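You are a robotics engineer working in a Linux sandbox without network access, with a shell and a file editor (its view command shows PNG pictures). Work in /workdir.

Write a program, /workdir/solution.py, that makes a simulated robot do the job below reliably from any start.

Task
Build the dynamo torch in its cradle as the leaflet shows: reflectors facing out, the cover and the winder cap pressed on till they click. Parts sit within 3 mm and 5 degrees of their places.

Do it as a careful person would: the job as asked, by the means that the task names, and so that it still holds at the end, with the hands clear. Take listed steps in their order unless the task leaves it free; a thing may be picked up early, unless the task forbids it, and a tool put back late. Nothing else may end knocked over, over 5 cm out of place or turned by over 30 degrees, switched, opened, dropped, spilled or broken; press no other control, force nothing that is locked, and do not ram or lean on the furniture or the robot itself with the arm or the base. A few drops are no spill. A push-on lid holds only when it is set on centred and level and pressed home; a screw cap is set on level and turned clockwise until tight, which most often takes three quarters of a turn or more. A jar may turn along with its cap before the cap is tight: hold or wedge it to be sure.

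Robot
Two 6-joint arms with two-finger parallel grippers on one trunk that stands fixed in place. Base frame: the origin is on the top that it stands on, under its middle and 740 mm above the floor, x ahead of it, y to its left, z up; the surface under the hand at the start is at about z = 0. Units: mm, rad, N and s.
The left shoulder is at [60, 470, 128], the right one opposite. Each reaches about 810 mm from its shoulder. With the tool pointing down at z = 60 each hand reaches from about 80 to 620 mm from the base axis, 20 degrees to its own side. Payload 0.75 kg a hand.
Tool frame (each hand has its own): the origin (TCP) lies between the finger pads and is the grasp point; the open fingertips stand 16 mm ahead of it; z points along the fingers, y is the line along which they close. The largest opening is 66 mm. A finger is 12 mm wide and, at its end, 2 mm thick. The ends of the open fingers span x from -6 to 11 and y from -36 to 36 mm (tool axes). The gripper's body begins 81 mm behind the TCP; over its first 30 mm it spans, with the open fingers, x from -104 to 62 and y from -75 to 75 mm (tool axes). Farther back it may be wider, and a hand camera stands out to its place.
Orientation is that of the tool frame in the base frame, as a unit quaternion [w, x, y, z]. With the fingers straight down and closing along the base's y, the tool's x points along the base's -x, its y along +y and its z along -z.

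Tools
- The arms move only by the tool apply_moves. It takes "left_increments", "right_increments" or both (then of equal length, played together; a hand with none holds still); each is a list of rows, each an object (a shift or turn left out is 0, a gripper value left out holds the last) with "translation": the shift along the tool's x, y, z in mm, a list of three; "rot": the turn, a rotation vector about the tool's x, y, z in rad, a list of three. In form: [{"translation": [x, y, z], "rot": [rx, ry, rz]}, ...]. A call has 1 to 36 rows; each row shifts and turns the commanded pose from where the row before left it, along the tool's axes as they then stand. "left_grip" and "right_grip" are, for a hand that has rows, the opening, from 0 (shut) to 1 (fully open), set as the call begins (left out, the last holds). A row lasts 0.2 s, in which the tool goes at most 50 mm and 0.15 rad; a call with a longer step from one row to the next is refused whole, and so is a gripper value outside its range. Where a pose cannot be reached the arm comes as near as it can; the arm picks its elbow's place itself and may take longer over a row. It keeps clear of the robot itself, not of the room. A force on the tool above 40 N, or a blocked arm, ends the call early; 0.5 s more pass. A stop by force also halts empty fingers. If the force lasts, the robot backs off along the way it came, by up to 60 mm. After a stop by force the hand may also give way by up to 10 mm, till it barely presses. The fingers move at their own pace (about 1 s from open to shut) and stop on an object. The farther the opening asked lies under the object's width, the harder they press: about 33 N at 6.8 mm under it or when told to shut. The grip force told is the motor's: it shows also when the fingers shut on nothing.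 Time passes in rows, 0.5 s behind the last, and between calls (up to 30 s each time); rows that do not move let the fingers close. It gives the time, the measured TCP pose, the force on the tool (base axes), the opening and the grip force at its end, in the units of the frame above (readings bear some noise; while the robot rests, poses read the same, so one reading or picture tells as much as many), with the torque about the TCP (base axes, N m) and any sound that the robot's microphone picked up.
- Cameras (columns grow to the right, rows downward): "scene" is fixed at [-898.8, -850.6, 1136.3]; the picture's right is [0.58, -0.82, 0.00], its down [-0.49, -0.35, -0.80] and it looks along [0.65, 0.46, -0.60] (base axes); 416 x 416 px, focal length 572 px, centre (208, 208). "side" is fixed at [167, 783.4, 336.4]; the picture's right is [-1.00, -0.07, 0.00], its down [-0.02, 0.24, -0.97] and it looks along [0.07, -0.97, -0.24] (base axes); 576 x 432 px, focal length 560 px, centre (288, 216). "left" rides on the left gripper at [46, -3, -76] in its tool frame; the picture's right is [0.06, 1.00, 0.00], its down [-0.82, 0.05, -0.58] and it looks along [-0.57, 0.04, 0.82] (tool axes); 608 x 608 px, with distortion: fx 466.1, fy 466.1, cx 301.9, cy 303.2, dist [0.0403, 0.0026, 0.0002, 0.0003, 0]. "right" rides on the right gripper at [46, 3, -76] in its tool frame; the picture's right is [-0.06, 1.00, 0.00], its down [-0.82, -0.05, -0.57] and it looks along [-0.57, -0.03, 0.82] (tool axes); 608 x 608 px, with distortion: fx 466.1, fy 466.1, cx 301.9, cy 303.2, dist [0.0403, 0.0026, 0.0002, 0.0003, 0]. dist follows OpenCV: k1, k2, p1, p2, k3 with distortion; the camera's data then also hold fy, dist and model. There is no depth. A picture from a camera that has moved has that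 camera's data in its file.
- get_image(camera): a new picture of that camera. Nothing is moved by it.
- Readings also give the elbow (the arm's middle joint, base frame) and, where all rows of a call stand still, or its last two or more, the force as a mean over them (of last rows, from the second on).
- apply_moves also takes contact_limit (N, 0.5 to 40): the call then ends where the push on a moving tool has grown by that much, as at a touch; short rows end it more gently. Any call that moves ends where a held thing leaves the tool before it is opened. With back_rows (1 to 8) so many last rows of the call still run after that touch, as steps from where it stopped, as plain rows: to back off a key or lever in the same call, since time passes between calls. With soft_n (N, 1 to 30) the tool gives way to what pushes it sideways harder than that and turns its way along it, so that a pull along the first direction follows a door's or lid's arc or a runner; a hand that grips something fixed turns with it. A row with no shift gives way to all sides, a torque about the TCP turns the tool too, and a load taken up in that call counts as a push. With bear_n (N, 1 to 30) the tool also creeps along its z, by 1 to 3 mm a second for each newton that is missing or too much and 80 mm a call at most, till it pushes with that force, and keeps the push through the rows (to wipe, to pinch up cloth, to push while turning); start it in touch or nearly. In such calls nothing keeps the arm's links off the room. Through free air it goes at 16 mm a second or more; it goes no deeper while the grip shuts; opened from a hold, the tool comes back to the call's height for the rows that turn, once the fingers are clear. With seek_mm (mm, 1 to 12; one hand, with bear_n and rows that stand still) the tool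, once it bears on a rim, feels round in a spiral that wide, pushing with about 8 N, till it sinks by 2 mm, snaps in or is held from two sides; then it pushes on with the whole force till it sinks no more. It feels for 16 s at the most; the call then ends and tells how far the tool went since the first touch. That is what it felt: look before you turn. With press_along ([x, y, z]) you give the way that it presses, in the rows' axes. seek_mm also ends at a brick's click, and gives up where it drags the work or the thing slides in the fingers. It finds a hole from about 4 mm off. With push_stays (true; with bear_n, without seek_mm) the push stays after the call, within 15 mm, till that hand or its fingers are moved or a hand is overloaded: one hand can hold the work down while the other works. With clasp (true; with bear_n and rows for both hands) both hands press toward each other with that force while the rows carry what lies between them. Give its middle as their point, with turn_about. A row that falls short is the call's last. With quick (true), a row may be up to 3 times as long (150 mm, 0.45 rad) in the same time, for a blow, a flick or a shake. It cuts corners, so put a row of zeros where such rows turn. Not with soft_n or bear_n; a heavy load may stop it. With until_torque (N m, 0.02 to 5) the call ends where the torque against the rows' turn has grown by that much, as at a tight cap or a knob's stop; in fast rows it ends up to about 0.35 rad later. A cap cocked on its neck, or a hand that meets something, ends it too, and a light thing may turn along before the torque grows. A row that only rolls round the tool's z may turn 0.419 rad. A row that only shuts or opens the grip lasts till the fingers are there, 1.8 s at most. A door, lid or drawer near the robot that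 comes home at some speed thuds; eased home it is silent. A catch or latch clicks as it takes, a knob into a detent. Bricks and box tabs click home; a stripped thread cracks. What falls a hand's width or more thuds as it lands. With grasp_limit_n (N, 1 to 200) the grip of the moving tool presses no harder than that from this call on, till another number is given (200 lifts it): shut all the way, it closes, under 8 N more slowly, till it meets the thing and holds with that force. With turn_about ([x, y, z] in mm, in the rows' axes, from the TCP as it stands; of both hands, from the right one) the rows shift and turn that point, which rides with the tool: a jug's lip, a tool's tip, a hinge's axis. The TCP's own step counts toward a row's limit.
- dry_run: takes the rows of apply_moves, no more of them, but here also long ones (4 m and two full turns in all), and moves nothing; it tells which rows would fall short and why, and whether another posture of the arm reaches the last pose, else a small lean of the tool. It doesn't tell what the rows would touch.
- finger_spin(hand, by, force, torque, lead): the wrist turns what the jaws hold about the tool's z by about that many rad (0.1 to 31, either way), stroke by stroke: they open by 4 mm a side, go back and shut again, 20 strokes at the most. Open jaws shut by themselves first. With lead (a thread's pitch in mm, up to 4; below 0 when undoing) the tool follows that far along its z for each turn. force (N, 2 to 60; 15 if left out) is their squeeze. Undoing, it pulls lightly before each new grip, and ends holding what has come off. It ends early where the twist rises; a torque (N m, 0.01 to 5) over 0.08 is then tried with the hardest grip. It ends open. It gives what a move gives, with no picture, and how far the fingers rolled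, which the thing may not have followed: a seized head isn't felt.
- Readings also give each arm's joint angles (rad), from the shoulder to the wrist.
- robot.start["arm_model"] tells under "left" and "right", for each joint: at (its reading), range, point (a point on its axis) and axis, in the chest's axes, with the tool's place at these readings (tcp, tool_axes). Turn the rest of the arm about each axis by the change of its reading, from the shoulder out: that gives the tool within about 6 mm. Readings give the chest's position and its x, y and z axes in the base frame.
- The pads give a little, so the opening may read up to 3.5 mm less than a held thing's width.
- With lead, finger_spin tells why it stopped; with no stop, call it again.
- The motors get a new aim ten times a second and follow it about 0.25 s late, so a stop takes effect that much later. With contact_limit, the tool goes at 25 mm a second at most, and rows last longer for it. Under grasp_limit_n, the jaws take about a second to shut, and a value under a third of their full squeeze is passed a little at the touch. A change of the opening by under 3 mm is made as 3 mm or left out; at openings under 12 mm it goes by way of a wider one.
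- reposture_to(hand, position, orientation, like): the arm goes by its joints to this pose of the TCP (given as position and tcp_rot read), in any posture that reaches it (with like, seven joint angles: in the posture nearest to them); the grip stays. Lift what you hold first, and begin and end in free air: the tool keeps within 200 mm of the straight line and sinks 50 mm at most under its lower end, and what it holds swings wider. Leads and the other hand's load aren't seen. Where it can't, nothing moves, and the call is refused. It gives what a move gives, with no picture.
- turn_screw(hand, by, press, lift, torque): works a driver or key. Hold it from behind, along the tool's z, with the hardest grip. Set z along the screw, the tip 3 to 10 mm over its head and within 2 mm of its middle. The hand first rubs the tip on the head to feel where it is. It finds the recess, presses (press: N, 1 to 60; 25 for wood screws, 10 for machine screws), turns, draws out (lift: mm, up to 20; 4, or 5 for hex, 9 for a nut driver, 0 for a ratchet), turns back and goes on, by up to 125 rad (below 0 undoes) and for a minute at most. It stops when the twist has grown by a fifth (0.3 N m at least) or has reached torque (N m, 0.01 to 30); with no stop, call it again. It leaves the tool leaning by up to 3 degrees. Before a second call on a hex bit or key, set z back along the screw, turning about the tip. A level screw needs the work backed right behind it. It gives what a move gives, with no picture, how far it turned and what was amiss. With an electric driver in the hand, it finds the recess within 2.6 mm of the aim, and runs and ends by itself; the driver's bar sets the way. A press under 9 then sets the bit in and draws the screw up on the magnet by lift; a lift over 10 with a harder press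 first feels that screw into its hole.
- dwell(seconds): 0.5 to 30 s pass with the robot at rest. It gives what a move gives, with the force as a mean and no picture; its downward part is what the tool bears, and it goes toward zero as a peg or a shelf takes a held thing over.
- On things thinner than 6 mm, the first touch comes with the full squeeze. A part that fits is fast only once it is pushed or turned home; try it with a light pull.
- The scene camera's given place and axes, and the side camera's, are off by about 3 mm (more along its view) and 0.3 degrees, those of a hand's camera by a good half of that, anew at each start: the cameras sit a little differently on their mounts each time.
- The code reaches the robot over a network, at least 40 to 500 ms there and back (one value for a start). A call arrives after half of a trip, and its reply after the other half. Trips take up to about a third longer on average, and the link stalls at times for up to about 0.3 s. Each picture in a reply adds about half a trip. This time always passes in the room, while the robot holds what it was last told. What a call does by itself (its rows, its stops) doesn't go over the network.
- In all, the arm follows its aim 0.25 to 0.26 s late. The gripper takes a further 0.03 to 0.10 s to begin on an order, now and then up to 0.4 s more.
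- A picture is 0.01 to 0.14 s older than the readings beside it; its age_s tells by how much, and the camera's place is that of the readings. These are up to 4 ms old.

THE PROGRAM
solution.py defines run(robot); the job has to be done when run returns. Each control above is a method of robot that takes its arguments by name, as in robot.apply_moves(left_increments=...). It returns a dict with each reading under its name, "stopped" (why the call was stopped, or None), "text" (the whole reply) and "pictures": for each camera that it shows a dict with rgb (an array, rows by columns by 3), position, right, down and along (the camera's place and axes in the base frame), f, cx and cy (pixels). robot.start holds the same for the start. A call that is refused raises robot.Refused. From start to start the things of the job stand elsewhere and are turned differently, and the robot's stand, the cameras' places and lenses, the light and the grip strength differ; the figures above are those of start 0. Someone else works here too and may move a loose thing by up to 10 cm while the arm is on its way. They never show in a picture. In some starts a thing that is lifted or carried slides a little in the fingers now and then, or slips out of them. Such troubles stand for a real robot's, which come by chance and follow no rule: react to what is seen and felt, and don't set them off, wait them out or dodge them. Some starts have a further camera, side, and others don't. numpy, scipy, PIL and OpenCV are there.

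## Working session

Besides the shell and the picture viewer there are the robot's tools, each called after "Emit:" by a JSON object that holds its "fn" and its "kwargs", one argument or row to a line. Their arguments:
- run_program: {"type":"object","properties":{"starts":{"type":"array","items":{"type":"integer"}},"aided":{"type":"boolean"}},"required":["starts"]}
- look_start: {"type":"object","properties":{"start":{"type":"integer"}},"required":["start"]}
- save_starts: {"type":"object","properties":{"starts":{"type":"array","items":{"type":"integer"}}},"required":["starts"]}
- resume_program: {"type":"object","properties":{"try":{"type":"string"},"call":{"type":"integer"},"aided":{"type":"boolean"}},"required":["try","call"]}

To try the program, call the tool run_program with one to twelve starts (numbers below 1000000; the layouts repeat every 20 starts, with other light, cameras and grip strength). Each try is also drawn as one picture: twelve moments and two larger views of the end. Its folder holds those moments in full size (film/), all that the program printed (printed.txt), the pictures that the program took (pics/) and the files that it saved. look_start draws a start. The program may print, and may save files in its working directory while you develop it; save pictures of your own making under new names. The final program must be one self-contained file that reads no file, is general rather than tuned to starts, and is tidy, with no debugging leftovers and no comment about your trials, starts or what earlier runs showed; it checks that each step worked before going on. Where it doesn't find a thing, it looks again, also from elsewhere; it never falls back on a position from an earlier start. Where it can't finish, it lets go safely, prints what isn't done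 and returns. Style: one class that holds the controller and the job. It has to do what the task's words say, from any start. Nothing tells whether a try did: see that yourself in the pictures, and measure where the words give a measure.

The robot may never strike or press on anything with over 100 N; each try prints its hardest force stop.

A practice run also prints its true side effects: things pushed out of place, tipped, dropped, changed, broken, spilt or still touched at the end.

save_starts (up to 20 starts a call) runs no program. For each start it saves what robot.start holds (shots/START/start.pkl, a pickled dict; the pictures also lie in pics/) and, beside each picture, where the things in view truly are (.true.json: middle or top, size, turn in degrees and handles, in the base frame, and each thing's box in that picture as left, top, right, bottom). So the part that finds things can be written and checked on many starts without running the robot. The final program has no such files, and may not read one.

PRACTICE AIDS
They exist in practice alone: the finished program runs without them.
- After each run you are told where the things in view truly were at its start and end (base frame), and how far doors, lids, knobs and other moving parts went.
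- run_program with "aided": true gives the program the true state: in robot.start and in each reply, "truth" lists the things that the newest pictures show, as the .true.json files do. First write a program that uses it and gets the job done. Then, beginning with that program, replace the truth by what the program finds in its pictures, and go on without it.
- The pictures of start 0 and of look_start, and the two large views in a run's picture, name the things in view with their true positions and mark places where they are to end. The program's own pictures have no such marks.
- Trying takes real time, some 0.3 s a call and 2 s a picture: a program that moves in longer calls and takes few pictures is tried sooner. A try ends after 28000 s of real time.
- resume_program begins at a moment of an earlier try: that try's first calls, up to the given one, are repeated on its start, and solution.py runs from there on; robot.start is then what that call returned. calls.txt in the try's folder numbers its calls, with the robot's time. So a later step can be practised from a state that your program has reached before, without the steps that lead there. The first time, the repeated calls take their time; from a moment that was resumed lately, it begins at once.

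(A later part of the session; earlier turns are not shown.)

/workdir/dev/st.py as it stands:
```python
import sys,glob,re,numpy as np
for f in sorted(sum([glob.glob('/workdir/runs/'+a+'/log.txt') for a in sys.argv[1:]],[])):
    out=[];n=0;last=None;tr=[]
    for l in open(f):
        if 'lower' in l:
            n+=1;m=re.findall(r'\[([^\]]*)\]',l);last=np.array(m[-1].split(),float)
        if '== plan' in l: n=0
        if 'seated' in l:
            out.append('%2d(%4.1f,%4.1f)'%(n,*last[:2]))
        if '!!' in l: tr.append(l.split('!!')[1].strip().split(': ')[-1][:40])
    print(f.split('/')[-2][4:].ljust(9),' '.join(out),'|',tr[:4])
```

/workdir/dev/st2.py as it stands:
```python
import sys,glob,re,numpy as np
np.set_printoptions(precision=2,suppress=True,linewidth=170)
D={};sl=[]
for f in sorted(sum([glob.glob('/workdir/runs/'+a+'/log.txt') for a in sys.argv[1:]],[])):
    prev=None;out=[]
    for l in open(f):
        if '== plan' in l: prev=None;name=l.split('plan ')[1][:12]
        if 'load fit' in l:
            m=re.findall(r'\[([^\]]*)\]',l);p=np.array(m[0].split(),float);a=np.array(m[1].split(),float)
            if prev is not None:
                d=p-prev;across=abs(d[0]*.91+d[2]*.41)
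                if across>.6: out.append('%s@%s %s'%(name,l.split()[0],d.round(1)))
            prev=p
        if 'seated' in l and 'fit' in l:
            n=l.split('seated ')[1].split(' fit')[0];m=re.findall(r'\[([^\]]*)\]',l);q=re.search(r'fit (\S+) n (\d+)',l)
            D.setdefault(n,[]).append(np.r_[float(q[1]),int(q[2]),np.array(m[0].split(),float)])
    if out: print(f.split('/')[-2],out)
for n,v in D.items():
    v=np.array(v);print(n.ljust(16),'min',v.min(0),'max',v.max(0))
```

```bash
cd /workdir; python3 dev/st.py '020_*'; python3 dev/st2.py '020_*'; cat src/4_vision.py
```

```text
start120   1(-0.7,-0.0)  1(-1.1,-0.1)  1(-0.9,-0.4)  1(-1.5, 0.8)  1(-0.5, 0.1)  1(-0.7, 0.0)  1(-0.1, 0.1)  1(-0.4, 0.3) | ['the dynamo is not where it was.', 'The torch is built.', 'time 624.5 393 fitted 8']
start121   1( 0.2, 0.1)  1(-0.5,-0.8)  1(-0.9, 0.0)  1(-0.3,-0.3)  1(-0.9, 0.3)  1( 0.3, 0.4)  1(-1.2, 0.3)  1(-0.9, 0.4) | ['The torch is built.', 'time 667.5 370 fitted 8']
start123   1( 0.8, 0.1)  1(-1.2, 0.1)  1( 0.0,-0.1)  1(-0.9, 0.1)  2(-0.2,-0.2)  1( 0.6, 0.6)  1( 0.0, 0.6)  1(-0.4,-0.3) | ['The torch is built.', 'time 503.3 369 fitted 8']
start124   1(-1.1, 0.4)  1(-0.6,-0.3)  1(-0.8, 0.6)  1(-1.3, 0.6)  1(-0.5, 0.2)  1(-0.2, 0.4)  1(-1.0, 0.7)  1( 0.3,-0.2) | ['The torch is built.', 'time 625.3 475 fitted 8']
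start125   1( 0.8, 0.5)  1(-0.1,-0.3)  1(-0.6,-0.3)  1(-0.3,-0.0)  1( 0.3,-0.2)  1( 0.1, 0.0)  1( 0.5, 0.7)  1(-0.8,-0.4) | ['The torch is built.', 'time 614.2 464 fitted 8']
start126   1(-0.3, 0.5)  1(-1.9,-0.7)  1(-1.3,-1.0)  1(-0.4,-0.6)  1(-0.3,-0.1)  1(-0.3, 0.3)  1(-0.1, 0.1)  1(-0.9, 0.2) | ['the reflector block is not where it was.', 'The torch is built.', 'time 683.2 430 fitted 8']
start127   1( 1.4, 0.4)  1(-1.5,-0.6)  1(-0.6,-0.2)  1(-0.6, 0.2)  1( 0.0, 0.5)  1(-0.2, 0.0)  1(-0.6,-0.2)  1(-1.3, 0.2) | ['The torch is built.', 'time 570.1 376 fitted 8']
start128   1( 0.8,-0.2)  1(-0.6,-0.4)  1(-0.8,-0.9)  1(-1.0,-0.5)  1(-0.5,-0.1)  1( 0.6, 0.3)  1( 0.6, 0.1)  1(-0.9,-0.8) | ['The torch is built.', 'time 538.2 398 fitted 8']
start129   1( 0.3, 1.1)  1(-0.8, 0.1)  1(-1.0,-0.6)  1(-0.3,-0.1)  1(-1.2, 0.6)  1(-0.1, 0.9)  1(-0.3, 1.4)  1( 0.4, 0.2) | ['The torch is built.', 'time 541.7 404 fitted 8']
020_start121 ['cover right @286 [ 1.  -0.  -0.2]']
020_start127 ['cover right @289 [ 0.8  0.  -0.1]']
020_start128 ['cell pack le@135 [ 0.4 -0.   1.9]']
reflector block  min [  0.86 141.    -1.22  -0.04  -0.35  -0.43  -0.86  -0.27] max [  1.   196.     1.53   1.47   0.3    0.45   0.36   0.13]
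cell pack        min [ 0.82 84.   -1.42 -1.13  0.83 -0.46 -1.62 -0.31] max [ 0.97 99.   -0.22  0.41  1.36  0.24 -1.    0.22]
dynamo           min [ 0.66 48.   -1.53 -0.88 -0.5  -0.42 -1.08 -0.23] max [ 0.74 55.   -0.32  0.32  0.46  0.62 -0.6   0.05]
small gear       min [ 0.58 75.   -1.69 -0.99 -0.15 -0.55 -0.31 -0.07] max [ 0.66 85.   -0.36  0.71  0.71  0.23  0.96  0.08]
drive gear       min [  0.66 143.    -1.36  -0.38  -1.05  -0.53  -0.24  -0.33] max [  0.73 160.     0.04   0.51   0.03   0.3    0.21   0.31]
cover            min [  0.86 120.    -0.73  -0.51  -0.9   -0.09  -0.24  -0.31] max [  0.97 140.     0.11   0.75  -0.06   0.61   0.49   0.13]
winder           min [  0.75 104.    -1.16  -0.25   0.07  -0.25  -1.53  -1.6 ] max [  0.87 173.     0.76   1.02   1.47   0.56   1.41   0.06]
winder cap       min [ 0.88 40.   -2.07 -0.83 -0.15 -0.4   0.17 -0.31] max [ 0.98 61.    0.37  0.42  0.96  0.44  1.11  0.45]
# ---------------------------------------------------------------- pictures

def project(view, points):
    """Pixels of points given in the camera's axes."""
    z = np.maximum(points[..., 2], 1.0)
    x, y = points[..., 0] / z, points[..., 1] / z
    k1, k2, p1, p2, k3 = view.dist
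    r2 = np.minimum(x * x + y * y, 4.0)
    gain = 1 + r2 * (k1 + r2 * (k2 + r2 * k3))
    u = x * gain + 2 * p1 * x * y + p2 * (r2 + 2 * x * x)
    v = y * gain + p1 * (r2 + 2 * y * y) + 2 * p2 * x * y
    return np.stack([view.lens[0, 0] * u + view.lens[0, 2], view.lens[1, 1] * v + view.lens[1, 2]], -1)


def rays(view, pixels):
    flat = cv2.undistortPoints(np.asarray(pixels, float).reshape(-1, 1, 2), view.lens, view.dist).reshape(-1, 2)
    return unit(np.c_[flat, np.ones(len(flat))])


def sample(image, pixels):
    """The image's values at these pixels; zero outside it."""
    pixels = np.asarray(pixels, np.float32)
    return cv2.remap(image, pixels[..., 0], pixels[..., 1], cv2.INTER_LINEAR)


def make_view(picture, arm):
    lens = np.array([[picture['f'], 0, picture['cx']], [0, picture.get('fy', picture['f']), picture['cy']], [0, 0, 1.0]])
    read = converge(arm, read_camera(picture) @ inv(arm.given_mount), arm.read)
    return SimpleNamespace(arm=arm, rgb=picture['rgb'], lens=lens, f=picture['f'], read=read, opening=arm.opening,
                           dist=np.array(picture.get('dist', np.zeros(5)), float))


def camera_of(view):
    return forward(view.arm, view.read + view.arm.offset)[0] @ view.arm.mount


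def finger_outline(side, opening):
    """A finger's corners as its camera sees them (tool axes): back edge, tip, front edge."""
    return np.array([(x, side * (opening / 2 + thick), z) for x, thick, z in FINGER])


def unhidden(view):
    """1 where the fingers leave the picture free."""
    to_camera = inv(view.arm.mount)
    left, right = (project(view, apply(to_camera, finger_outline(side, view.opening))) for side in (-1, 1))
    free = np.ones(view.rgb.shape[:2], np.uint8)
    for outline, border in ((left, -2000), (right, 2600)):
        back, front = (outline[i] + 8 * (outline[i] - outline[j]) for i, j in ((0, 1), (-1, -2)))
        cv2.fillPoly(free, [np.round(np.r_[[back], outline, [front, (border, 2000)]]).astype(np.int32)], 0)
        cv2.fillPoly(free, [np.round([outline[1] + (0, 25), back, (border, 2000), (border, outline[1, 1] + 25)]).astype(np.int32)], 0)
    return cv2.erode(free, np.ones((9, 9), np.uint8)).astype(np.float32)


def log_colours(rgb):
    """Red over green, blue over green and brightness, as logarithms."""
    logs = np.log(cv2.GaussianBlur(rgb.astype(np.float32), (0, 0), 0.9) + 6)
    return np.dstack([logs[..., 0] - logs[..., 1], logs[..., 2] - logs[..., 1], logs[..., 1]])


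def table_tint(views):
    """The commonest tint in these pictures, which is the table's."""
    colours = np.concatenate([log_colours(view.rgb)[:300:4, ::4].reshape(-1, 3) for view in views])
    tints = colours[colours[:, 2] > np.log(60), :2]
    tint = np.median(tints, 0)
    for width in (0.1, 0.05, 0.03, 0.03):
        tint = tints[np.abs(tints - tint).max(1) < width].mean(0)
    return tint


def develop(view):
    """Adds the picture with the table made a plain grey, its colours, and the part that the fingers leave free."""
    colours, free = log_colours(view.rgb) - np.float32((*view.arm.tint, 0)), unhidden(view)
    table = (np.abs(colours[..., :2]).max(2) < 0.04) & (free > 0) & (colours[..., 2] > np.log(50))
    level = np.percentile(colours[..., 2][table], 60) if table.sum() > 3000 else np.log(130)
    colours[..., 2] -= level
    gains = GREY / np.exp(level + np.array([view.arm.tint[0], 0, view.arm.tint[1]]))
    return SimpleNamespace(**vars(view), image=((view.rgb + 6.0) * gains).astype(np.float32), colours=colours, free=free)


def looks_like(colours, material):
    """From 0 to 1: how well each colour suits the material."""
    low, high = COLOUR_RANGE[material]
    beyond = np.maximum(np.maximum(low - colours, colours - high), 0) / COLOUR_SLACK[material]
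    return np.exp(-0.5 * (beyond ** 2).sum(-1)).astype(np.float32)


# ---------------------------------------------------------------- finding a part by its colours

def match(view, part, guesses, reach):
    """Shifts the part's look in each pose (camera axes) up to reach mm over the picture and keeps the best one."""
    middle = np.mean([apply(T, part.middle) for T in guesses], 0)
    scale = view.f * np.linalg.norm(middle) / middle[2] ** 2
    cell = max(1.0, part.radius * scale / 26)
    centre = project(view, middle)
    spread = max(np.linalg.norm(apply(T, part.middle) - middle) for T in guesses)
    half, play = int((part.radius + spread) * scale / cell * 1.1) + 8, int(reach * scale / cell) + 1
    steps = np.arange(-half - play, half + play + 1) * cell
    pixels = centre + np.stack(np.meshgrid(steps, steps), -1)
    free = sample(view.free, pixels)
    colours = sample(view.colours, pixels)
    suits = {m: looks_like(colours, m) for m in {solid.material for solid in part.solids} | {0}}
    plain = 1 - np.max([suits[m] for m in suits if m], axis=0) * (1 - suits[0])
    directions = rays(view, pixels[play:-play, play:-play])
    best = None
    for index, T in enumerate(guesses):
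        _, material, _, which = cast([(part, T)], directions)
        material, inside = material.reshape(2 * half + 1, -1), which.reshape(2 * half + 1, -1) == 0
        if not inside.any():
            continue
        near, far = (cv2.dilate(inside.astype(np.float32), np.ones((n, n))) for n in (3, 13))
        ring = far - near
        masks = {m: (inside & (material == m)).astype(np.float32) for m in np.unique(material[inside])}
        total = sum(np.sqrt(mask.sum()) for mask in masks.values())
        layers = [(suits[m], mask / np.sqrt(mask.sum()) / total) for m, mask in masks.items()] + [(plain, ring / ring.sum() / 2)]
        score = sum(cv2.matchTemplate(np.float32((suit - 0.4) * free), np.float32(mask), cv2.TM_CCORR) for suit, mask in layers)
        row, column = np.unravel_index(score.argmax(), score.shape)
        if best is None or score[row, column] > best.score:
            window = np.s_[row:row + 2 * half + 1, column:column + 2 * half + 1]
            seen = sum((mask * free[window]).sum() for _, mask in layers[:-1])
            a, b = rays(view, [centre, centre + cell * (np.array([column, row]) - play)])
            best = SimpleNamespace(
                score=score[row, column], index=index, pose=pose(R=rot(np.cross(a, b))) @ T, seen=seen,
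                suits=sum((suit[window] * mask * free[window]).sum() for suit, mask in layers[:-1]) / max(seen, 1e-6),
                on_table=(suits[0][window] * ring * free[window]).sum() / max((ring * free[window]).sum(), 1e-6))
    return best


# ---------------------------------------------------------------- measuring a part by its edges

def visible_edges(view, part, T, others=()):
    """The edge points that should show, with the change of colour to be expected across each."""
    edges = part.edges
    eye = unit(edges[:, :3] - inv(T)[:3, 3])
    tangent, one, two, bevel = edges[:, 3:6], edges[:, 6:9], edges[:, 9:12], edges[:, 12:13]
    facing = [(eye * face).sum(1) < 0 for face in (one, two)]
    rim = facing[0] != facing[1]
    across = np.cross(eye, tangent)
    steep = np.linalg.norm(across, axis=1) > 0.3
    across = unit(across) * np.where((across * (one + two)).sum(1) < 0, -1, 1)[:, None]
    points = edges[:, :3] + bevel * (np.where(rim[:, None], across, unit(one + two)) - one - two)
    pixels = project(view, apply(T, points))
    free = sample(view.free, pixels[:, None] + 4 * np.array([(1, 1), (-1, -1)])).min(1) > 0.99
    index = np.flatnonzero(free & steep & (rim | (facing[0] & (edges[:, 13] == 0))))
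    at, normal = apply(T, edges[index, :3]), across[index] @ T[:3, :3].T
    probes = unit(np.concatenate([unit(at) + side / view.f * normal for side in (-0.03, -1.3, 1.3)]))
    depth, material, surface, _ = (x.reshape(3, len(index), *x.shape[1:]) for x in cast([(part, T), *others], probes))
    shade = np.where(np.isfinite(depth), 0.62 + 0.38 * np.clip(surface @ T[:3, 2], 0, 1), 1.0)
    gap = np.minimum(depth[2], 1e4) - np.minimum(depth[1], 1e4)
    shade[2] *= np.where((material[1] == material[2]) & (gap > 2.5), 0.8, 1.0)
    inner, outer = (RGB[material[i]] * shade[i, :, None] for i in (1, 2))
    keep = (depth[0] > np.linalg.norm(at, axis=1) - 0.3) & (np.linalg.norm(outer - inner, axis=1) > 10)
    keep &= depth[1] > np.linalg.norm(at, axis=1) - 8
    mean = unit(unit(inner) + unit(outer))
    brighter = ((outer - inner) * mean).sum(1, keepdims=True)
    tint = outer - inner - brighter * mean
    tinted = np.linalg.norm(tint, axis=1) > 7
    shiny = SHINY[material[1]] | SHINY[material[2]]
    plain = np.abs(brighter[:, 0]) > 5 * np.linalg.norm(tint, axis=1)
    change = np.where(shiny[:, None], tint, np.where(plain[:, None], outer - inner, tint + 0.1 * brighter * mean))
    return SimpleNamespace(index=index[keep], points=points[index][keep], across=across[index][keep], change=unit(change)[keep],
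                           tinted=tinted[keep], shiny=shiny[keep], toothed=edges[index[keep], 14] > 0)


def image_normals(view, T, points, across):
    at, normal = apply(T, points), across @ T[:3, :3].T
    pixels = project(view, at)
    along = unit(project(view, at + 0.1 * np.cross(normal, unit(at))) - pixels)
    out = np.c_[-along[:, 1], along[:, 0]]
    return pixels, out * np.sign(((project(view, at + 0.1 * normal) - pixels) * out).sum(1))[:, None]


def find_edges(image, pixels, normals, change, reach, shiny=False):
    """For each pixel, how far along its normal the colour changes in the way expected, and how strongly.

    Beside shiny metal a change of brightness counts either way."""
    sigma = max(0.8, reach / 10)
    steps = np.arange(-reach - 3 * sigma - 1, reach + 3 * sigma + 1.01, 0.5)
    line = pixels[:, None] + steps[None, :, None] * normals[:, None]
    along = np.c_[-normals[:, 1], normals[:, 0]][:, None]
    profile = np.mean([sample(image, line + shift * along) for shift in (-1.5, 0, 1.5)], axis=0)
    rise = gaussian_filter1d(profile, 2 * sigma, axis=1, order=1) * 5 * sigma
    slope = np.einsum('nsc,nc->ns', rise, change) + np.reshape(shiny, (-1, 1)) * np.abs(rise.mean(2)) * 0.6
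    a, b, c = slope[:, :-2], slope[:, 1:-1], slope[:, 2:]
    steps = steps[1:-1]
    peaks = np.where((b >= a) & (b > c) & (b > 3.5) & (np.abs(steps) <= reach), b, 0)
    at = np.arange(len(pixels)), (peaks * np.exp(-0.5 * (steps / reach) ** 2)).argmax(1)
    return steps[at[1]] + 0.25 * (a[at] - c[at]) / np.minimum(a[at] - 2 * b[at] + c[at], -1e-3) * (peaks[at] > 0), peaks[at]


def edge_jacobian(view, T, points, normals):
    """How far each point moves along its normal in the picture, for a twist of the body about its origin."""
    at = apply(T, points)
    pixels = project(view, at)
    shift = np.stack([((project(view, at + 0.01 * T[:3, k]) - pixels) * normals).sum(1) * 100 for k in range(3)], 1)
    return np.c_[shift, np.cross(points, shift)]


def meet_edges(view, T, edges, reach):
    """Looks for these edges in the picture; a gear's teeth are blurred into one rim for it."""
    pixels, normals = image_normals(view, T, edges.points, edges.across)
    offset, strength = find_edges(view.image, pixels, normals, edges.change, reach, edges.shiny)
    if edges.toothed.any():
        blurred = cv2.GaussianBlur(view.image, (0, 0), 0.6 * view.f / T[2, 3])
        rim = find_edges(blurred, pixels, normals, edges.change, reach, edges.shiny)
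        offset, strength = np.where(edges.toothed, rim, (offset, strength))
    return pixels + offset[:, None] * normals, normals, strength


def refine(view, part, T, doubt, others=(), reaches=(7, 4, 2.5)):
    """Fits the pose T (camera axes) to the picture's edges. doubt: how far T may be off, in mm and rad.

    Where the rim of a gear shows depends on what lies behind its teeth, so its swell is fitted too."""
    prior, swell = T, 0.0
    stiffness = np.diag(1 / np.r_[doubt, 2.0] ** 2)
    for reach in reaches:
        edges = visible_edges(view, part, T, others)
        if len(edges.points) < 12:
            return NO_FIT
        found, normals, strength = meet_edges(view, T, edges, reach)
        trust = np.minimum(1, strength / 12) * np.where(edges.tinted, 1.0, 0.5)
        J = np.c_[edge_jacobian(view, T, edges.points, normals), edges.toothed]
        for step in range(6):
            error = ((found - project(view, apply(T, edges.points))) * normals).sum(1) - swell * edges.toothed
            scale = max(0.7, reach * 0.55 ** (step + 1))
            weight = trust / (1 + (error / scale) ** 2) ** 2 / max(scale, 1.0) ** 2
            information = J.T @ (J * weight[:, None])
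            pull = J.T @ (weight * error) + stiffness @ np.r_[untwist(inv(T) @ prior), -swell]
            change = np.linalg.solve(information + stiffness, pull)
            T, swell = T @ twist(change[:6]), swell + change[6]
    error = ((found - project(view, apply(T, edges.points))) * normals).sum(1) - swell * edges.toothed
    good = (strength > 0) & (np.abs(error) < 1.2)
    return SimpleNamespace(pose=T, fit=good.mean(), count=good.sum(), information=information[:6, :6], edges=edges, good=good)


def spun(part, T, yaw):
    """The pose T turned about the part's own middle."""
    return T @ pose(part.middle) @ upright(0, 0, 0, yaw) @ pose(-part.middle)


def match_standing(view, part, expected, reach, yaws):
    """Matches the part standing near the pose expected (base frame), turned by any of these yaws."""
    camera = camera_of(view)
    if apply(inv(camera) @ expected, part.middle)[2] < part.radius * 0.6 + 30:
        return None
    found = match(view, part, [inv(camera) @ spun(part, expected, yaw) for yaw in yaws], reach)
    if found is not None:
        turned = spun(part, expected, yaws[found.index])
        ray, middle = camera[:3, :3] @ apply(found.pose, part.middle), apply(turned, part.middle)
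        found.place = pose(camera[:3, 3] + ray * (middle[2] - camera[2, 3]) / min(ray[2], -1.0) - middle) @ turned
    return found


def measure_mount(views):
    """Where the camera sits on its hand, from the outline of the fingers in its pictures."""
    mount = views[0].arm.mount
    share = np.linspace(0.1, 0.9, 12)[:, None]
    for reach in (20, 10, 5, 3):
        rows, offsets = [], []
        for view in views:
            for side in (-1, 1):
                outline = finger_outline(side, view.opening)
                points = np.concatenate([outline[i] + share * (outline[i + 1] - outline[i]) for i in (0, 1, 3)])
                along = np.repeat(np.diff(outline, axis=0)[[0, 1, 3]], len(share), 0)
                pixels, normals = image_normals(view, inv(mount), points, side * unit(np.cross(along, points - mount[:3, 3])))
                offset, strength = find_edges(view.image, pixels, normals, np.full(points.shape, 3 ** -0.5), reach)
                good = (strength > 25) & np.all((pixels > 25) & (pixels < len(view.image) - 25), axis=1)
                rows.append(edge_jacobian(view, inv(mount), points, normals)[good, :3])
                offsets.append(offset[good])
        J, offsets = np.concatenate(rows), np.concatenate(offsets)
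        shift = least_squares(lambda x: np.r_[J @ x - offsets, x / 2], np.zeros(3), loss='cauchy', f_scale=reach / 5).x
        mount = pose(-shift) @ mount
    return mount


# ---------------------------------------------------------------- searching the table

def on_table(view, pixels, height):
    """Where the rays of these pixels meet the level height over the table; far off if they never do."""
    camera = camera_of(view)
    directions = rays(view, pixels) @ camera[:3, :3].T
    return camera[:3, 3] + directions * ((height - camera[2, 3]) / np.minimum(directions[:, 2], -0.01))[:, None]


def in_work_area(points):
    return box_distance(points[..., :2], *WORK_AREA) < 0


def patches(view, material, least, most, height):
    """The middles (base frame) of the material's patches in the work area, between these sizes in square mm."""
    mask = (looks_like(view.colours, material) * view.free > 0.5).astype(np.uint8)
    _, _, stats, pixels = cv2.connectedComponentsWithStats(cv2.morphologyEx(mask, cv2.MORPH_CLOSE, np.ones((3, 3))))
    points = on_table(view, pixels, height)
    areas = stats[:, cv2.CC_STAT_AREA] * (apply(inv(camera_of(view)), points)[:, 2] / view.f) ** 2
    keep = (areas > least) & (areas < most) & (stats[:, cv2.CC_STAT_AREA] > 4) & in_work_area(points)
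    return points[1:][keep[1:]]


def sharpness(view, part, place):
    """How well the picture would show the part there: its size, times the share of it that is in view."""
    points = apply(inv(camera_of(view)) @ place, part.outline)
    return (sample(view.free, project(view, points)[None])[0] * (points[:, 2] > 30)).mean() ** 2 / np.linalg.norm(points.mean(0))


def find_leaflet(views):
    """The leaflet's pose that puts paper on its face and table around it, by ever finer random search; or None."""
    papers = [(looks_like(view.colours, MATERIAL['white']) - looks_like(view.colours, 0)) * view.free for view in views]
    slope = np.array([0, np.cos(LEAFLET_SLOPE), np.sin(LEAFLET_SLOPE)])
    random = np.random.default_rng(0)
    guesses = random.uniform((150, -500, -np.pi), (750, 500, 0), (12000, 3))
    for margin in (40, 25, 15, 8, 5, 3):
        xs, rises = np.linspace(-1, 1, 9) * (LEAFLET_HALF - margin), np.array([0, 25, 50, 90]) + margin
        face = [(x, 0, 0) + margin * slope for x in xs] + [(x, 0, 0) + rise * slope for x in xs[::4] for rise in rises]
        around = [(x, -margin, 0) for x in xs] + [(s * (LEAFLET_HALF + margin), 0, 0) + rise * slope for s in (-1, 1) for rise in rises]
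        x, y, z = np.array(face + around).T
        c, s = np.cos(guesses[:, 2:]), np.sin(guesses[:, 2:])
        points = np.stack([guesses[:, :1] + c * x - s * y, guesses[:, 1:2] + s * x + c * y, z + 0 * c], -1)
        total, count = 0, 0.5
        for view, paper in zip(views, papers):
            pixels = project(view, apply(inv(camera_of(view)), points))
            total, count = total + sample(cv2.GaussianBlur(paper, (0, 0), margin / 2), pixels), count + sample(view.free, pixels)
        scores = (total / count * np.r_[np.ones(len(face)), -np.ones(len(around))]).mean(1)
        best = guesses[np.argsort(-scores)[:15]]
        guesses = np.repeat(best, 60, 0) + random.normal(size=(900, 3)) * margin * (0.4, 0.4, 0.0025)
    return upright(*best[:, :2].mean(0), 0, best[:, 2].mean()) if scores.max() > 0.3 else None


def find_clutter(views):
    """Points of the table that wide, strongly coloured things such as bins stand on or hide."""
    steps = np.arange(-900, 900, 10.0)
    grid = np.stack(np.meshgrid(steps, steps, [0.0]), -1)[:, :, 0]
    tinted, bare = False, False
    for view in views:
        points = apply(inv(camera_of(view)), grid)
        pixels = project(view, points)
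        seen, colours = (sample(view.free, pixels) > 0.99) & (points[..., 2] > 30), sample(view.colours, pixels)
        tinted = tinted | (seen & (np.abs(colours[..., :2]).max(2) > 0.3))
        bare = bare | (seen & (looks_like(colours, 0) > 0.3))
    return grid[cv2.morphologyEx(np.uint8(tinted & ~bare), cv2.MORPH_OPEN, np.ones((7, 7))) > 0]


def square_turn(view, T):
    """By how much the drive gear (camera axes) must be turned for its square's bright top to lie as in the picture."""
    grey = cv2.GaussianBlur(np.log(view.image.mean(2)), (0, 0), 0.7)
    shifts = np.stack(np.meshgrid(*[np.arange(-4, 4.1)] * 2), -1).reshape(-1, 1, 2)
    eye = unit(inv(T)[:3, 3] * (1, 1, 0))
    normals = np.arange(-180, 180, 2) * DEG
    rises = []
    for normal in normals:
        side = T @ upright(0, 0, 23.5, normal)
        inner, outer = (sample(grey, project(view, apply(side, [(x, y, 0) for y in np.linspace(-3.2, 3.2, 12)])) + shifts)
                        for x in (3.6, 4.4))
        rises.append(np.tanh((inner - outer) / 0.15).mean(1) * max(0, eye @ (np.cos(normal), np.sin(normal), 0)) ** 2)
    return wrap(normals[np.reshape(rises, (4, 45, -1)).sum(0).max(1).argmax()], 90 * DEG)
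```

Emit:
{"fn": "run_program", "kwargs": {
  "starts": [130,132,135,137,138,242,256,351,464],
  "aided": true
}}

```text
start 130: the program ran to its end; ended at 776 s after 522 calls; force stops 0; side effects: none; picture: runs/021_start130/film.png
truly, at the start (base frame, mm): reflector block middle [480.0, 44.0, 13.0], turned -47.0 degrees; cell pack middle [198.0, 119.0, 11.0], turned -102.0 degrees; dynamo middle [493.0, -45.0, 9.0], turned -133.0 degrees; small gear middle [304.0, 429.0, 7.0], turned 27.0 degrees; drive gear middle [151.0, -142.0, 15.0], turned -37.0 degrees; torch winder middle [438.0, -232.0, 13.0], turned 79.0 degrees; torch cover middle [338.0, -139.0, 13.0], turned 120.0 degrees; winder cap middle [218.0, 63.0, 6.0], turned 35.0 degrees; torch shell middle [368.0, 70.0, 29.0], turned -93.0 degrees; leaflet middle [644.0, 68.0, 133.0], turned -89.0 degrees
truly, at the end (base frame, mm): reflector block middle [371.0, 123.0, 29.0], turned -93.0 degrees; cell pack middle [370.0, 100.0, 27.0], turned -93.0 degrees; dynamo middle [369.0, 76.0, 25.0], turned -46.0 degrees; small gear middle [367.0, 55.0, 36.0], turned 113.0 degrees; drive gear middle [366.0, 26.0, 52.0], turned 87.0 degrees; torch winder middle [367.0, 50.0, 62.0], turned -93.0 degrees; torch cover middle [368.0, 70.0, 35.0], turned -94.0 degrees; winder cap middle [366.0, 26.0, 67.0], turned 120.0 degrees; parts bin middle [627.0, -486.0, 63.0], turned -3.0 degrees; torch shell middle [368.0, 70.0, 29.0], turned -93.0 degrees
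The torch is built.
time 775.6 522 fitted 8

start 132: the program ran to its end; ended at 588 s after 419 calls; force stops 0; side effects: none; picture: runs/021_start132/film.png
truly, at the start (base frame, mm): reflector block middle [256.0, 235.0, 13.0], turned -3.0 degrees; cell pack middle [61.0, 168.0, 11.0], turned -140.0 degrees; dynamo middle [334.0, 191.0, 9.0], turned 10.0 degrees; small gear middle [295.0, 414.0, 7.0], turned 40.0 degrees; drive gear middle [163.0, -65.0, 15.0], turned 129.0 degrees; torch winder middle [68.0, -252.0, 13.0], turned -139.0 degrees; torch cover middle [330.0, -233.0, 13.0], turned 78.0 degrees; winder cap middle [201.0, -156.0, 6.0], turned 23.0 degrees; leaflet middle [471.0, 259.0, 133.0], turned -86.0 degrees; torch shell middle [214.0, 100.0, 29.0], turned -83.0 degrees; parts bin middle [568.0, -400.0, 63.0], turned 7.0 degrees
truly, at the end (base frame, mm): reflector block middle [207.0, 153.0, 29.0], turned -83.0 degrees; cell pack middle [210.0, 131.0, 27.0], turned -83.0 degrees; dynamo middle [214.0, 107.0, 25.0], turned 17.0 degrees; small gear middle [216.0, 85.0, 36.0], turned 76.0 degrees; drive gear middle [220.0, 58.0, 52.0], turned -173.0 degrees; torch winder middle [217.0, 81.0, 62.0], turned -83.0 degrees; torch cover middle [214.0, 100.0, 35.0], turned -83.0 degrees; winder cap middle [220.0, 58.0, 67.0], turned -60.0 degrees; leaflet middle [471.0, 259.0, 133.0], turned -86.0 degrees; parts bin middle [568.0, -400.0, 63.0], turned 7.0 degrees; insulating tape middle [436.0, 672.0, 10.0], turned -83.0 degrees; torch shell middle [214.0, 100.0, 29.0], turned -83.0 degrees
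The torch is built.
time 588.0 419 fitted 8

start 135: the program ran to its end; ended at 586 s after 414 calls; force stops 0; side effects: none; picture: runs/021_start135/film.png
truly, at the start (base frame, mm): reflector block middle [370.0, -183.0, 13.0], turned 49.0 degrees; cell pack middle [326.0, 123.0, 11.0], turned 154.0 degrees; dynamo middle [207.0, -6.0, 9.0], turned -148.0 degrees; small gear middle [130.0, -96.0, 7.0], turned 25.0 degrees; drive gear middle [330.0, -241.0, 15.0], turned 166.0 degrees; torch winder middle [276.0, -324.0, 13.0], turned 52.0 degrees; torch cover middle [152.0, -226.0, 13.0], turned 95.0 degrees; winder cap middle [421.0, -203.0, 6.0], turned -98.0 degrees; parts bin middle [458.0, -738.0, 63.0], turned -11.0 degrees; insulating tape middle [660.0, 323.0, 10.0], turned -101.0 degrees; leaflet middle [563.0, -183.0, 133.0], turned -99.0 degrees; torch shell middle [274.0, -153.0, 29.0], turned -101.0 degrees
truly, at the end (base frame, mm): reflector block middle [284.0, -101.0, 29.0], turned -101.0 degrees; cell pack middle [281.0, -122.0, 27.0], turned -101.0 degrees; dynamo middle [275.0, -147.0, 25.0], turned 113.0 degrees; small gear middle [271.0, -168.0, 36.0], turned -76.0 degrees; drive gear middle [266.0, -195.0, 52.0], turned -101.0 degrees; torch winder middle [271.0, -172.0, 62.0], turned -102.0 degrees; torch cover middle [274.0, -153.0, 35.0], turned -101.0 degrees; winder cap middle [266.0, -195.0, 67.0], turned 12.0 degrees; torch shell middle [274.0, -153.0, 29.0], turned -101.0 degrees; parts bin middle [458.0, -738.0, 63.0], turned -11.0 degrees; leaflet middle [563.0, -183.0, 133.0], turned -99.0 degrees; insulating tape middle [660.0, 323.0, 10.0], turned -101.0 degrees
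The torch is built.
time 586.2 414 fitted 8

start 137: the program ran to its end; ended at 635 s after 440 calls; force stops 0; side effects: none; picture: runs/021_start137/film.png
truly, at the start (base frame, mm): reflector block middle [94.0, 244.0, 13.0], turned -86.0 degrees; cell pack middle [56.0, 114.0, 11.0], turned -123.0 degrees; dynamo middle [146.0, 335.0, 9.0], turned 84.0 degrees; small gear middle [299.0, 300.0, 7.0], turned 141.0 degrees; drive gear middle [111.0, 174.0, 15.0], turned -22.0 degrees; torch winder middle [90.0, -102.0, 13.0], turned 53.0 degrees; torch cover middle [317.0, -141.0, 13.0], turned 86.0 degrees; winder cap middle [66.0, 48.0, 6.0], turned 90.0 degrees; leaflet middle [482.0, 188.0, 133.0], turned -79.0 degrees; parts bin middle [638.0, -362.0, 63.0], turned 13.0 degrees; insulating tape middle [398.0, 691.0, 10.0], turned -77.0 degrees; torch shell middle [235.0, 100.0, 29.0], turned -77.0 degrees
truly, at the end (base frame, mm): reflector block middle [224.0, 152.0, 29.0], turned -77.0 degrees; cell pack middle [228.0, 130.0, 27.0], turned -77.0 degrees; dynamo middle [234.0, 106.0, 25.0], turned -174.0 degrees; small gear middle [239.0, 85.0, 36.0], turned -177.0 degrees; drive gear middle [245.0, 57.0, 52.0], turned 103.0 degrees; torch winder middle [240.0, 80.0, 62.0], turned -77.0 degrees; torch cover middle [236.0, 99.0, 35.0], turned -77.0 degrees; winder cap middle [245.0, 57.0, 67.0], turned -16.0 degrees; leaflet middle [482.0, 188.0, 133.0], turned -79.0 degrees; insulating tape middle [398.0, 691.0, 10.0], turned -77.0 degrees; parts bin middle [638.0, -362.0, 63.0], turned 13.0 degrees; torch shell middle [236.0, 99.0, 29.0], turned -77.0 degrees
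The torch is built.
time 634.8 440 fitted 8

start 138: the program ran to its end; ended at 565 s after 413 calls; force stops 0; side effects: none; picture: runs/021_start138/film.png
truly, at the start (base frame, mm): reflector block middle [414.0, 77.0, 13.0], turned -18.0 degrees; cell pack middle [34.0, 165.0, 11.0], turned 135.0 degrees; dynamo middle [398.0, -43.0, 9.0], turned 95.0 degrees; small gear middle [309.0, 207.0, 7.0], turned -60.0 degrees; drive gear middle [87.0, -1.0, 15.0], turned 20.0 degrees; torch winder middle [237.0, -130.0, 13.0], turned 17.0 degrees; torch cover middle [343.0, -195.0, 13.0], turned -92.0 degrees; winder cap middle [177.0, 152.0, 6.0], turned -52.0 degrees; torch shell middle [294.0, 31.0, 29.0], turned -84.0 degrees; leaflet middle [569.0, 79.0, 133.0], turned -82.0 degrees
truly, at the end (base frame, mm): reflector block middle [289.0, 85.0, 29.0], turned -86.0 degrees; cell pack middle [291.0, 62.0, 27.0], turned 96.0 degrees; dynamo middle [293.0, 38.0, 25.0], turned 13.0 degrees; small gear middle [295.0, 17.0, 36.0], turned 34.0 degrees; drive gear middle [298.0, -11.0, 52.0], turned -85.0 degrees; torch winder middle [297.0, 13.0, 62.0], turned -85.0 degrees; torch cover middle [294.0, 32.0, 35.0], turned -84.0 degrees; winder cap middle [298.0, -11.0, 67.0], turned 43.0 degrees; insulating tape middle [530.0, 597.0, 10.0], turned -84.0 degrees; parts bin middle [635.0, -478.0, 63.0], turned 6.0 degrees
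The torch is built.
time 565.2 413 fitted 8

start 242: the program ran to its end; ended at 529 s after 395 calls; force stops 0; side effects: none; picture: runs/021_start242/film.png
truly, at the start (base frame, mm): reflector block middle [224.0, 212.0, 13.0], turned -57.0 degrees; cell pack middle [320.0, 118.0, 11.0], turned -96.0 degrees; dynamo middle [212.0, 269.0, 9.0], turned 170.0 degrees; small gear middle [50.0, 81.0, 7.0], turned -25.0 degrees; drive gear middle [280.0, -115.0, 15.0], turned -143.0 degrees; torch winder middle [17.0, -314.0, 13.0], turned -49.0 degrees; torch cover middle [396.0, -210.0, 13.0], turned -151.0 degrees; winder cap middle [143.0, -61.0, 6.0], turned -8.0 degrees; leaflet middle [470.0, 90.0, 133.0], turned -97.0 degrees; torch shell middle [208.0, 56.0, 29.0], turned -93.0 degrees
truly, at the end (base frame, mm): reflector block middle [211.0, 110.0, 29.0], turned -93.0 degrees; cell pack middle [210.0, 87.0, 27.0], turned -93.0 degrees; dynamo middle [208.0, 62.0, 25.0], turned -104.0 degrees; small gear middle [207.0, 41.0, 36.0], turned 3.0 degrees; drive gear middle [205.0, 13.0, 52.0], turned 87.0 degrees; torch winder middle [207.0, 37.0, 62.0], turned -94.0 degrees; torch cover middle [208.0, 56.0, 35.0], turned -93.0 degrees; winder cap middle [205.0, 13.0, 67.0], turned -161.0 degrees; parts bin middle [468.0, -499.0, 63.0], turned -3.0 degrees; insulating tape middle [526.0, 579.0, 10.0], turned -93.0 degrees; leaflet middle [470.0, 90.0, 133.0], turned -97.0 degrees; torch shell middle [208.0, 56.0, 29.0], turned -93.0 degrees
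The torch is built.
time 528.5 395 fitted 8

start 256: the program ran to its end; ended at 862 s after 489 calls; force stops 0; side effects: none; picture: runs/021_start256/film.png
truly, at the start (base frame, mm): reflector block middle [422.0, 30.0, 13.0], turned -67.0 degrees; cell pack middle [119.0, 349.0, 11.0], turned -2.0 degrees; dynamo middle [151.0, 141.0, 9.0], turned 110.0 degrees; small gear middle [460.0, 414.0, 7.0], turned 159.0 degrees; drive gear middle [260.0, 293.0, 15.0], turned 110.0 degrees; torch winder middle [266.0, -106.0, 13.0], turned -11.0 degrees; torch cover middle [377.0, -144.0, 13.0], turned -75.0 degrees; winder cap middle [398.0, -20.0, 6.0], turned -36.0 degrees; torch shell middle [331.0, 116.0, 29.0], turned -80.0 degrees; leaflet middle [609.0, 152.0, 133.0], turned -82.0 degrees
truly, at the end (base frame, mm): reflector block middle [322.0, 169.0, 29.0], turned -79.0 degrees; cell pack middle [326.0, 146.0, 27.0], turned 100.0 degrees; dynamo middle [330.0, 122.0, 25.0], turned -155.0 degrees; small gear middle [334.0, 102.0, 36.0], turned -101.0 degrees; drive gear middle [339.0, 74.0, 52.0], turned -169.0 degrees; torch winder middle [334.0, 98.0, 62.0], turned -80.0 degrees; torch cover middle [331.0, 116.0, 35.0], turned -80.0 degrees; winder cap middle [339.0, 74.0, 67.0], turned 69.0 degrees; torch shell middle [331.0, 116.0, 29.0], turned -80.0 degrees; insulating tape middle [519.0, 699.0, 10.0], turned -80.0 degrees; leaflet middle [609.0, 152.0, 133.0], turned -82.0 degrees
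The torch is built.
time 862.0 489 fitted 8

start 351: the program ran to its end; ended at 548 s after 367 calls; force stops 0; side effects: none; picture: runs/021_start351/film.png
truly, at the start (base frame, mm): reflector block middle [289.0, 165.0, 13.0], turned -40.0 degrees; cell pack middle [186.0, 214.0, 11.0], turned -86.0 degrees; dynamo middle [237.0, -5.0, 9.0], turned -97.0 degrees; small gear middle [138.0, 100.0, 7.0], turned -60.0 degrees; drive gear middle [201.0, -134.0, 15.0], turned 77.0 degrees; torch winder middle [165.0, -283.0, 13.0], turned -116.0 degrees; torch cover middle [394.0, -300.0, 13.0], turned 137.0 degrees; winder cap middle [219.0, -269.0, 6.0], turned -112.0 degrees; torch shell middle [316.0, -59.0, 29.0], turned -95.0 degrees; leaflet middle [557.0, 31.0, 133.0], turned -81.0 degrees; parts bin middle [553.0, -624.0, 63.0], turned -5.0 degrees
truly, at the end (base frame, mm): reflector block middle [321.0, -5.0, 29.0], turned -95.0 degrees; cell pack middle [319.0, -28.0, 27.0], turned -95.0 degrees; dynamo middle [317.0, -52.0, 25.0], turned 167.0 degrees; small gear middle [314.0, -73.0, 36.0], turned -156.0 degrees; drive gear middle [312.0, -101.0, 52.0], turned -5.0 degrees; torch winder middle [314.0, -78.0, 62.0], turned -95.0 degrees; torch cover middle [316.0, -58.0, 35.0], turned -95.0 degrees; winder cap middle [312.0, -101.0, 67.0], turned 152.0 degrees; parts bin middle [553.0, -624.0, 63.0], turned -5.0 degrees; torch shell middle [316.0, -58.0, 29.0], turned -95.0 degrees
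The torch is built.
time 548.2 367 fitted 8

start 464: the program ran to its end; ended at 784 s after 504 calls; force stops 0; side effects: none; picture: runs/021_start464/film.png
truly, at the start (base frame, mm): reflector block middle [448.0, -88.0, 13.0], turned -79.0 degrees; cell pack middle [427.0, -10.0, 11.0], turned 11.0 degrees; dynamo middle [119.0, 85.0, 9.0], turned 120.0 degrees; small gear middle [215.0, 115.0, 7.0], turned -91.0 degrees; drive gear middle [396.0, 117.0, 15.0], turned -66.0 degrees; torch winder middle [214.0, -298.0, 13.0], turned -172.0 degrees; torch cover middle [518.0, -296.0, 13.0], turned 2.0 degrees; winder cap middle [467.0, -14.0, 6.0], turned -62.0 degrees; torch shell middle [353.0, -42.0, 29.0], turned -93.0 degrees; leaflet middle [627.0, -9.0, 133.0], turned -96.0 degrees
truly, at the end (base frame, mm): reflector block middle [355.0, 11.0, 29.0], turned -92.0 degrees; cell pack middle [354.0, -12.0, 27.0], turned 87.0 degrees; dynamo middle [353.0, -37.0, 25.0], turned 28.0 degrees; small gear middle [351.0, -58.0, 36.0], turned 174.0 degrees; drive gear middle [350.0, -86.0, 52.0], turned 177.0 degrees; torch winder middle [352.0, -62.0, 62.0], turned -93.0 degrees; torch cover middle [352.0, -43.0, 35.0], turned -93.0 degrees; winder cap middle [350.0, -86.0, 67.0], turned 145.0 degrees; parts bin middle [617.0, -595.0, 63.0], turned -3.0 degrees
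The torch is built.
time 784.2 504 fitted 8
```

```bash
cd /workdir; python3 dev/st.py '021_*' | cut -c1-135; python3 dev/st2.py '021_*' | head -8 | cut -c1-200; echo; python3 dev/st2.py '011_*' '012_*' '013_*' | grep start | cut -c1-250; grep -h heard runs/01[1-39]_*/log.txt runs/02*/log.txt | awk '{$1="";print}' | sed 's/[0-9.]\+/N/g' | sort | uniq -c
```

```text
start130   1( 0.2,-0.5)  1(-1.2,-0.4)  1(-1.5,-0.3)  1(-1.0,-0.8)  1( 0.3, 0.2)  1( 0.3, 0.4)  1( 0.6, 0.2)  1(-0.4,-0.4) | ['The torch
start132   1( 0.2,-0.4)  1(-0.9,-0.1)  1(-1.4,-0.2)  4(-1.5,-0.1)  1(-0.4, 0.2)  1( 0.9,-0.1)  1(-0.8, 0.7)  1(-0.1, 0.5) | ['The torch
start135   1( 0.1,-0.6)  2(-0.2,-0.3)  1(-1.2, 0.5)  1( 0.4,-0.0)  1(-0.7,-0.4)  1(-0.5, 0.4)  1(-0.1, 0.4)  1(-0.8, 0.8)  1(-1.0, 0.3)
start137   1( 1.2, 0.2)  1(-1.6, 0.3)  1(-0.2,-0.5)  1(-0.3, 0.1)  1(-1.2, 0.1)  1( 0.8, 0.8)  1( 1.4, 0.2)  1(-0.9,-0.4) | ['The torch
start138   1( 1.1, 0.4)  1(-1.0,-0.4)  1(-0.3, 0.5)  1(-1.3,-0.4)  1(-0.6, 0.9)  1(-0.4, 0.6)  1(-0.4, 1.0)  1(-0.4,-0.7) | ['The torch
start242   1( 0.7,-0.1)  1(-1.2,-0.0)  1(-0.2,-1.0)  1(-0.6, 0.1)  1(-0.6, 0.6)  1( 0.8, 0.5)  1(-0.7, 0.4)  1(-0.2, 0.0) | ['The torch
start256   1( 0.7, 0.5)  1(-0.7,-0.4)  1(-0.7,-0.5)  3(-1.6,-0.5)  1(-0.9,-0.2)  2( 0.6, 0.8)  1( 1.2,-0.1)  1(-1.2,-0.3) | ['The torch
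start351   1( 0.5, 0.4)  1(-1.3,-0.2)  1(-0.3, 0.4)  1(-0.7,-0.1)  1(-1.0, 0.6)  1(-0.4, 0.2)  1(-0.4, 0.1)  1(-1.1, 0.3) | ['The torch
start464   1(-0.9, 0.5)  1(-0.9, 0.3)  1(-0.2, 0.5)  3(-0.8,-0.3)  1(-0.7,-0.0)  1(-0.2, 0.0)  1(-0.6,-0.0)  1(-0.7,-0.2) | ['The torch
021_start130 ['reflector bl@124 [0.5 0.  1.4]', 'cell pack le@159 [0.4 0.  0.8]']
021_start135 ['reflector bl@120 [-1.9  0.  -0.5]']
reflector block  min [  0.42 107.    -0.46  -0.66  -0.19  -0.2   -0.86  -0.12] max [  1.   234.     1.61   1.31   0.79   1.17   3.62   0.47]
cell pack        min [ 0.77 89.   -1.47 -1.    0.85 -0.62 -2.63 -0.37] max [  1.   117.     0.65   0.72   1.34   0.32   0.11   0.27]
dynamo           min [ 0.6  49.   -1.39 -1.08 -0.14 -0.77 -1.07 -0.14] max [ 0.79 58.    0.45  1.13  0.67  0.29 -0.24  0.18]
small gear       min [ 0.58 79.   -2.04 -1.16  0.12 -0.61 -0.02 -0.18] max [ 0.66 89.    0.16  0.28  1.19  0.47  1.04  0.09]
drive gear       min [  0.65 145.    -1.76  -0.65  -0.86  -0.42  -0.1   -0.71] max [  0.73 161.    -0.91   0.99  -0.04   0.58   0.31   0.55]
cover            min [  0.92 121.    -0.81  -0.24  -0.76  -0.23  -0.12  -0.49] max [  0.99 145.     0.79   1.07   0.     0.71   0.43   0.11]

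011_start1 ['reflector bl@98 [ 1.2 -0.1  2. ]', 'cover right @283 [0.1 0.  5.8]', 'cover right @297 [ 0.8  0.  -0.2]']
012_start102 ['drive gear r@237 [ 0.3 -0.   6.2]']
012_start106 ['reflector bl@134 [ 0.3 -0.   1.8]', 'small gear l@235 [ 0.2 -0.   1.3]', 'cover right @324 [ 0.5 -0.1  3.6]']
012_start107 ['dynamo left @189 [-0.1  0.1  2.2]', 'cover right @298 [0.9 0.1 0.1]']
012_start109 ['cover right @306 [-0.   0.   5.4]']
013_start111 ['winder cap r@717 [ 0.3 -0.   2.2]']
013_start112 ['drive gear l@240 [ 0.3 -0.   1.8]', 'drive gear l@250 [-0.3  0.   2.7]', 'cover left g@305 [-0.2  0.4  4.4]']
013_start113 ['drive gear r@253 [-0.1 -0.1  2. ]']
013_start114 ['reflector bl@99 [0.8 0.1 2.2]', 'drive gear l@279 [0.4 0.  2.2]', 'cover left g@389 [-0.2  0.1  4.9]']
013_start115 ['dynamo right@193 [ 0.3 -0.   1.6]']
013_start119 ['winder left @397 [ 0.3 -0.   0.8]']
     85  heard snap
```

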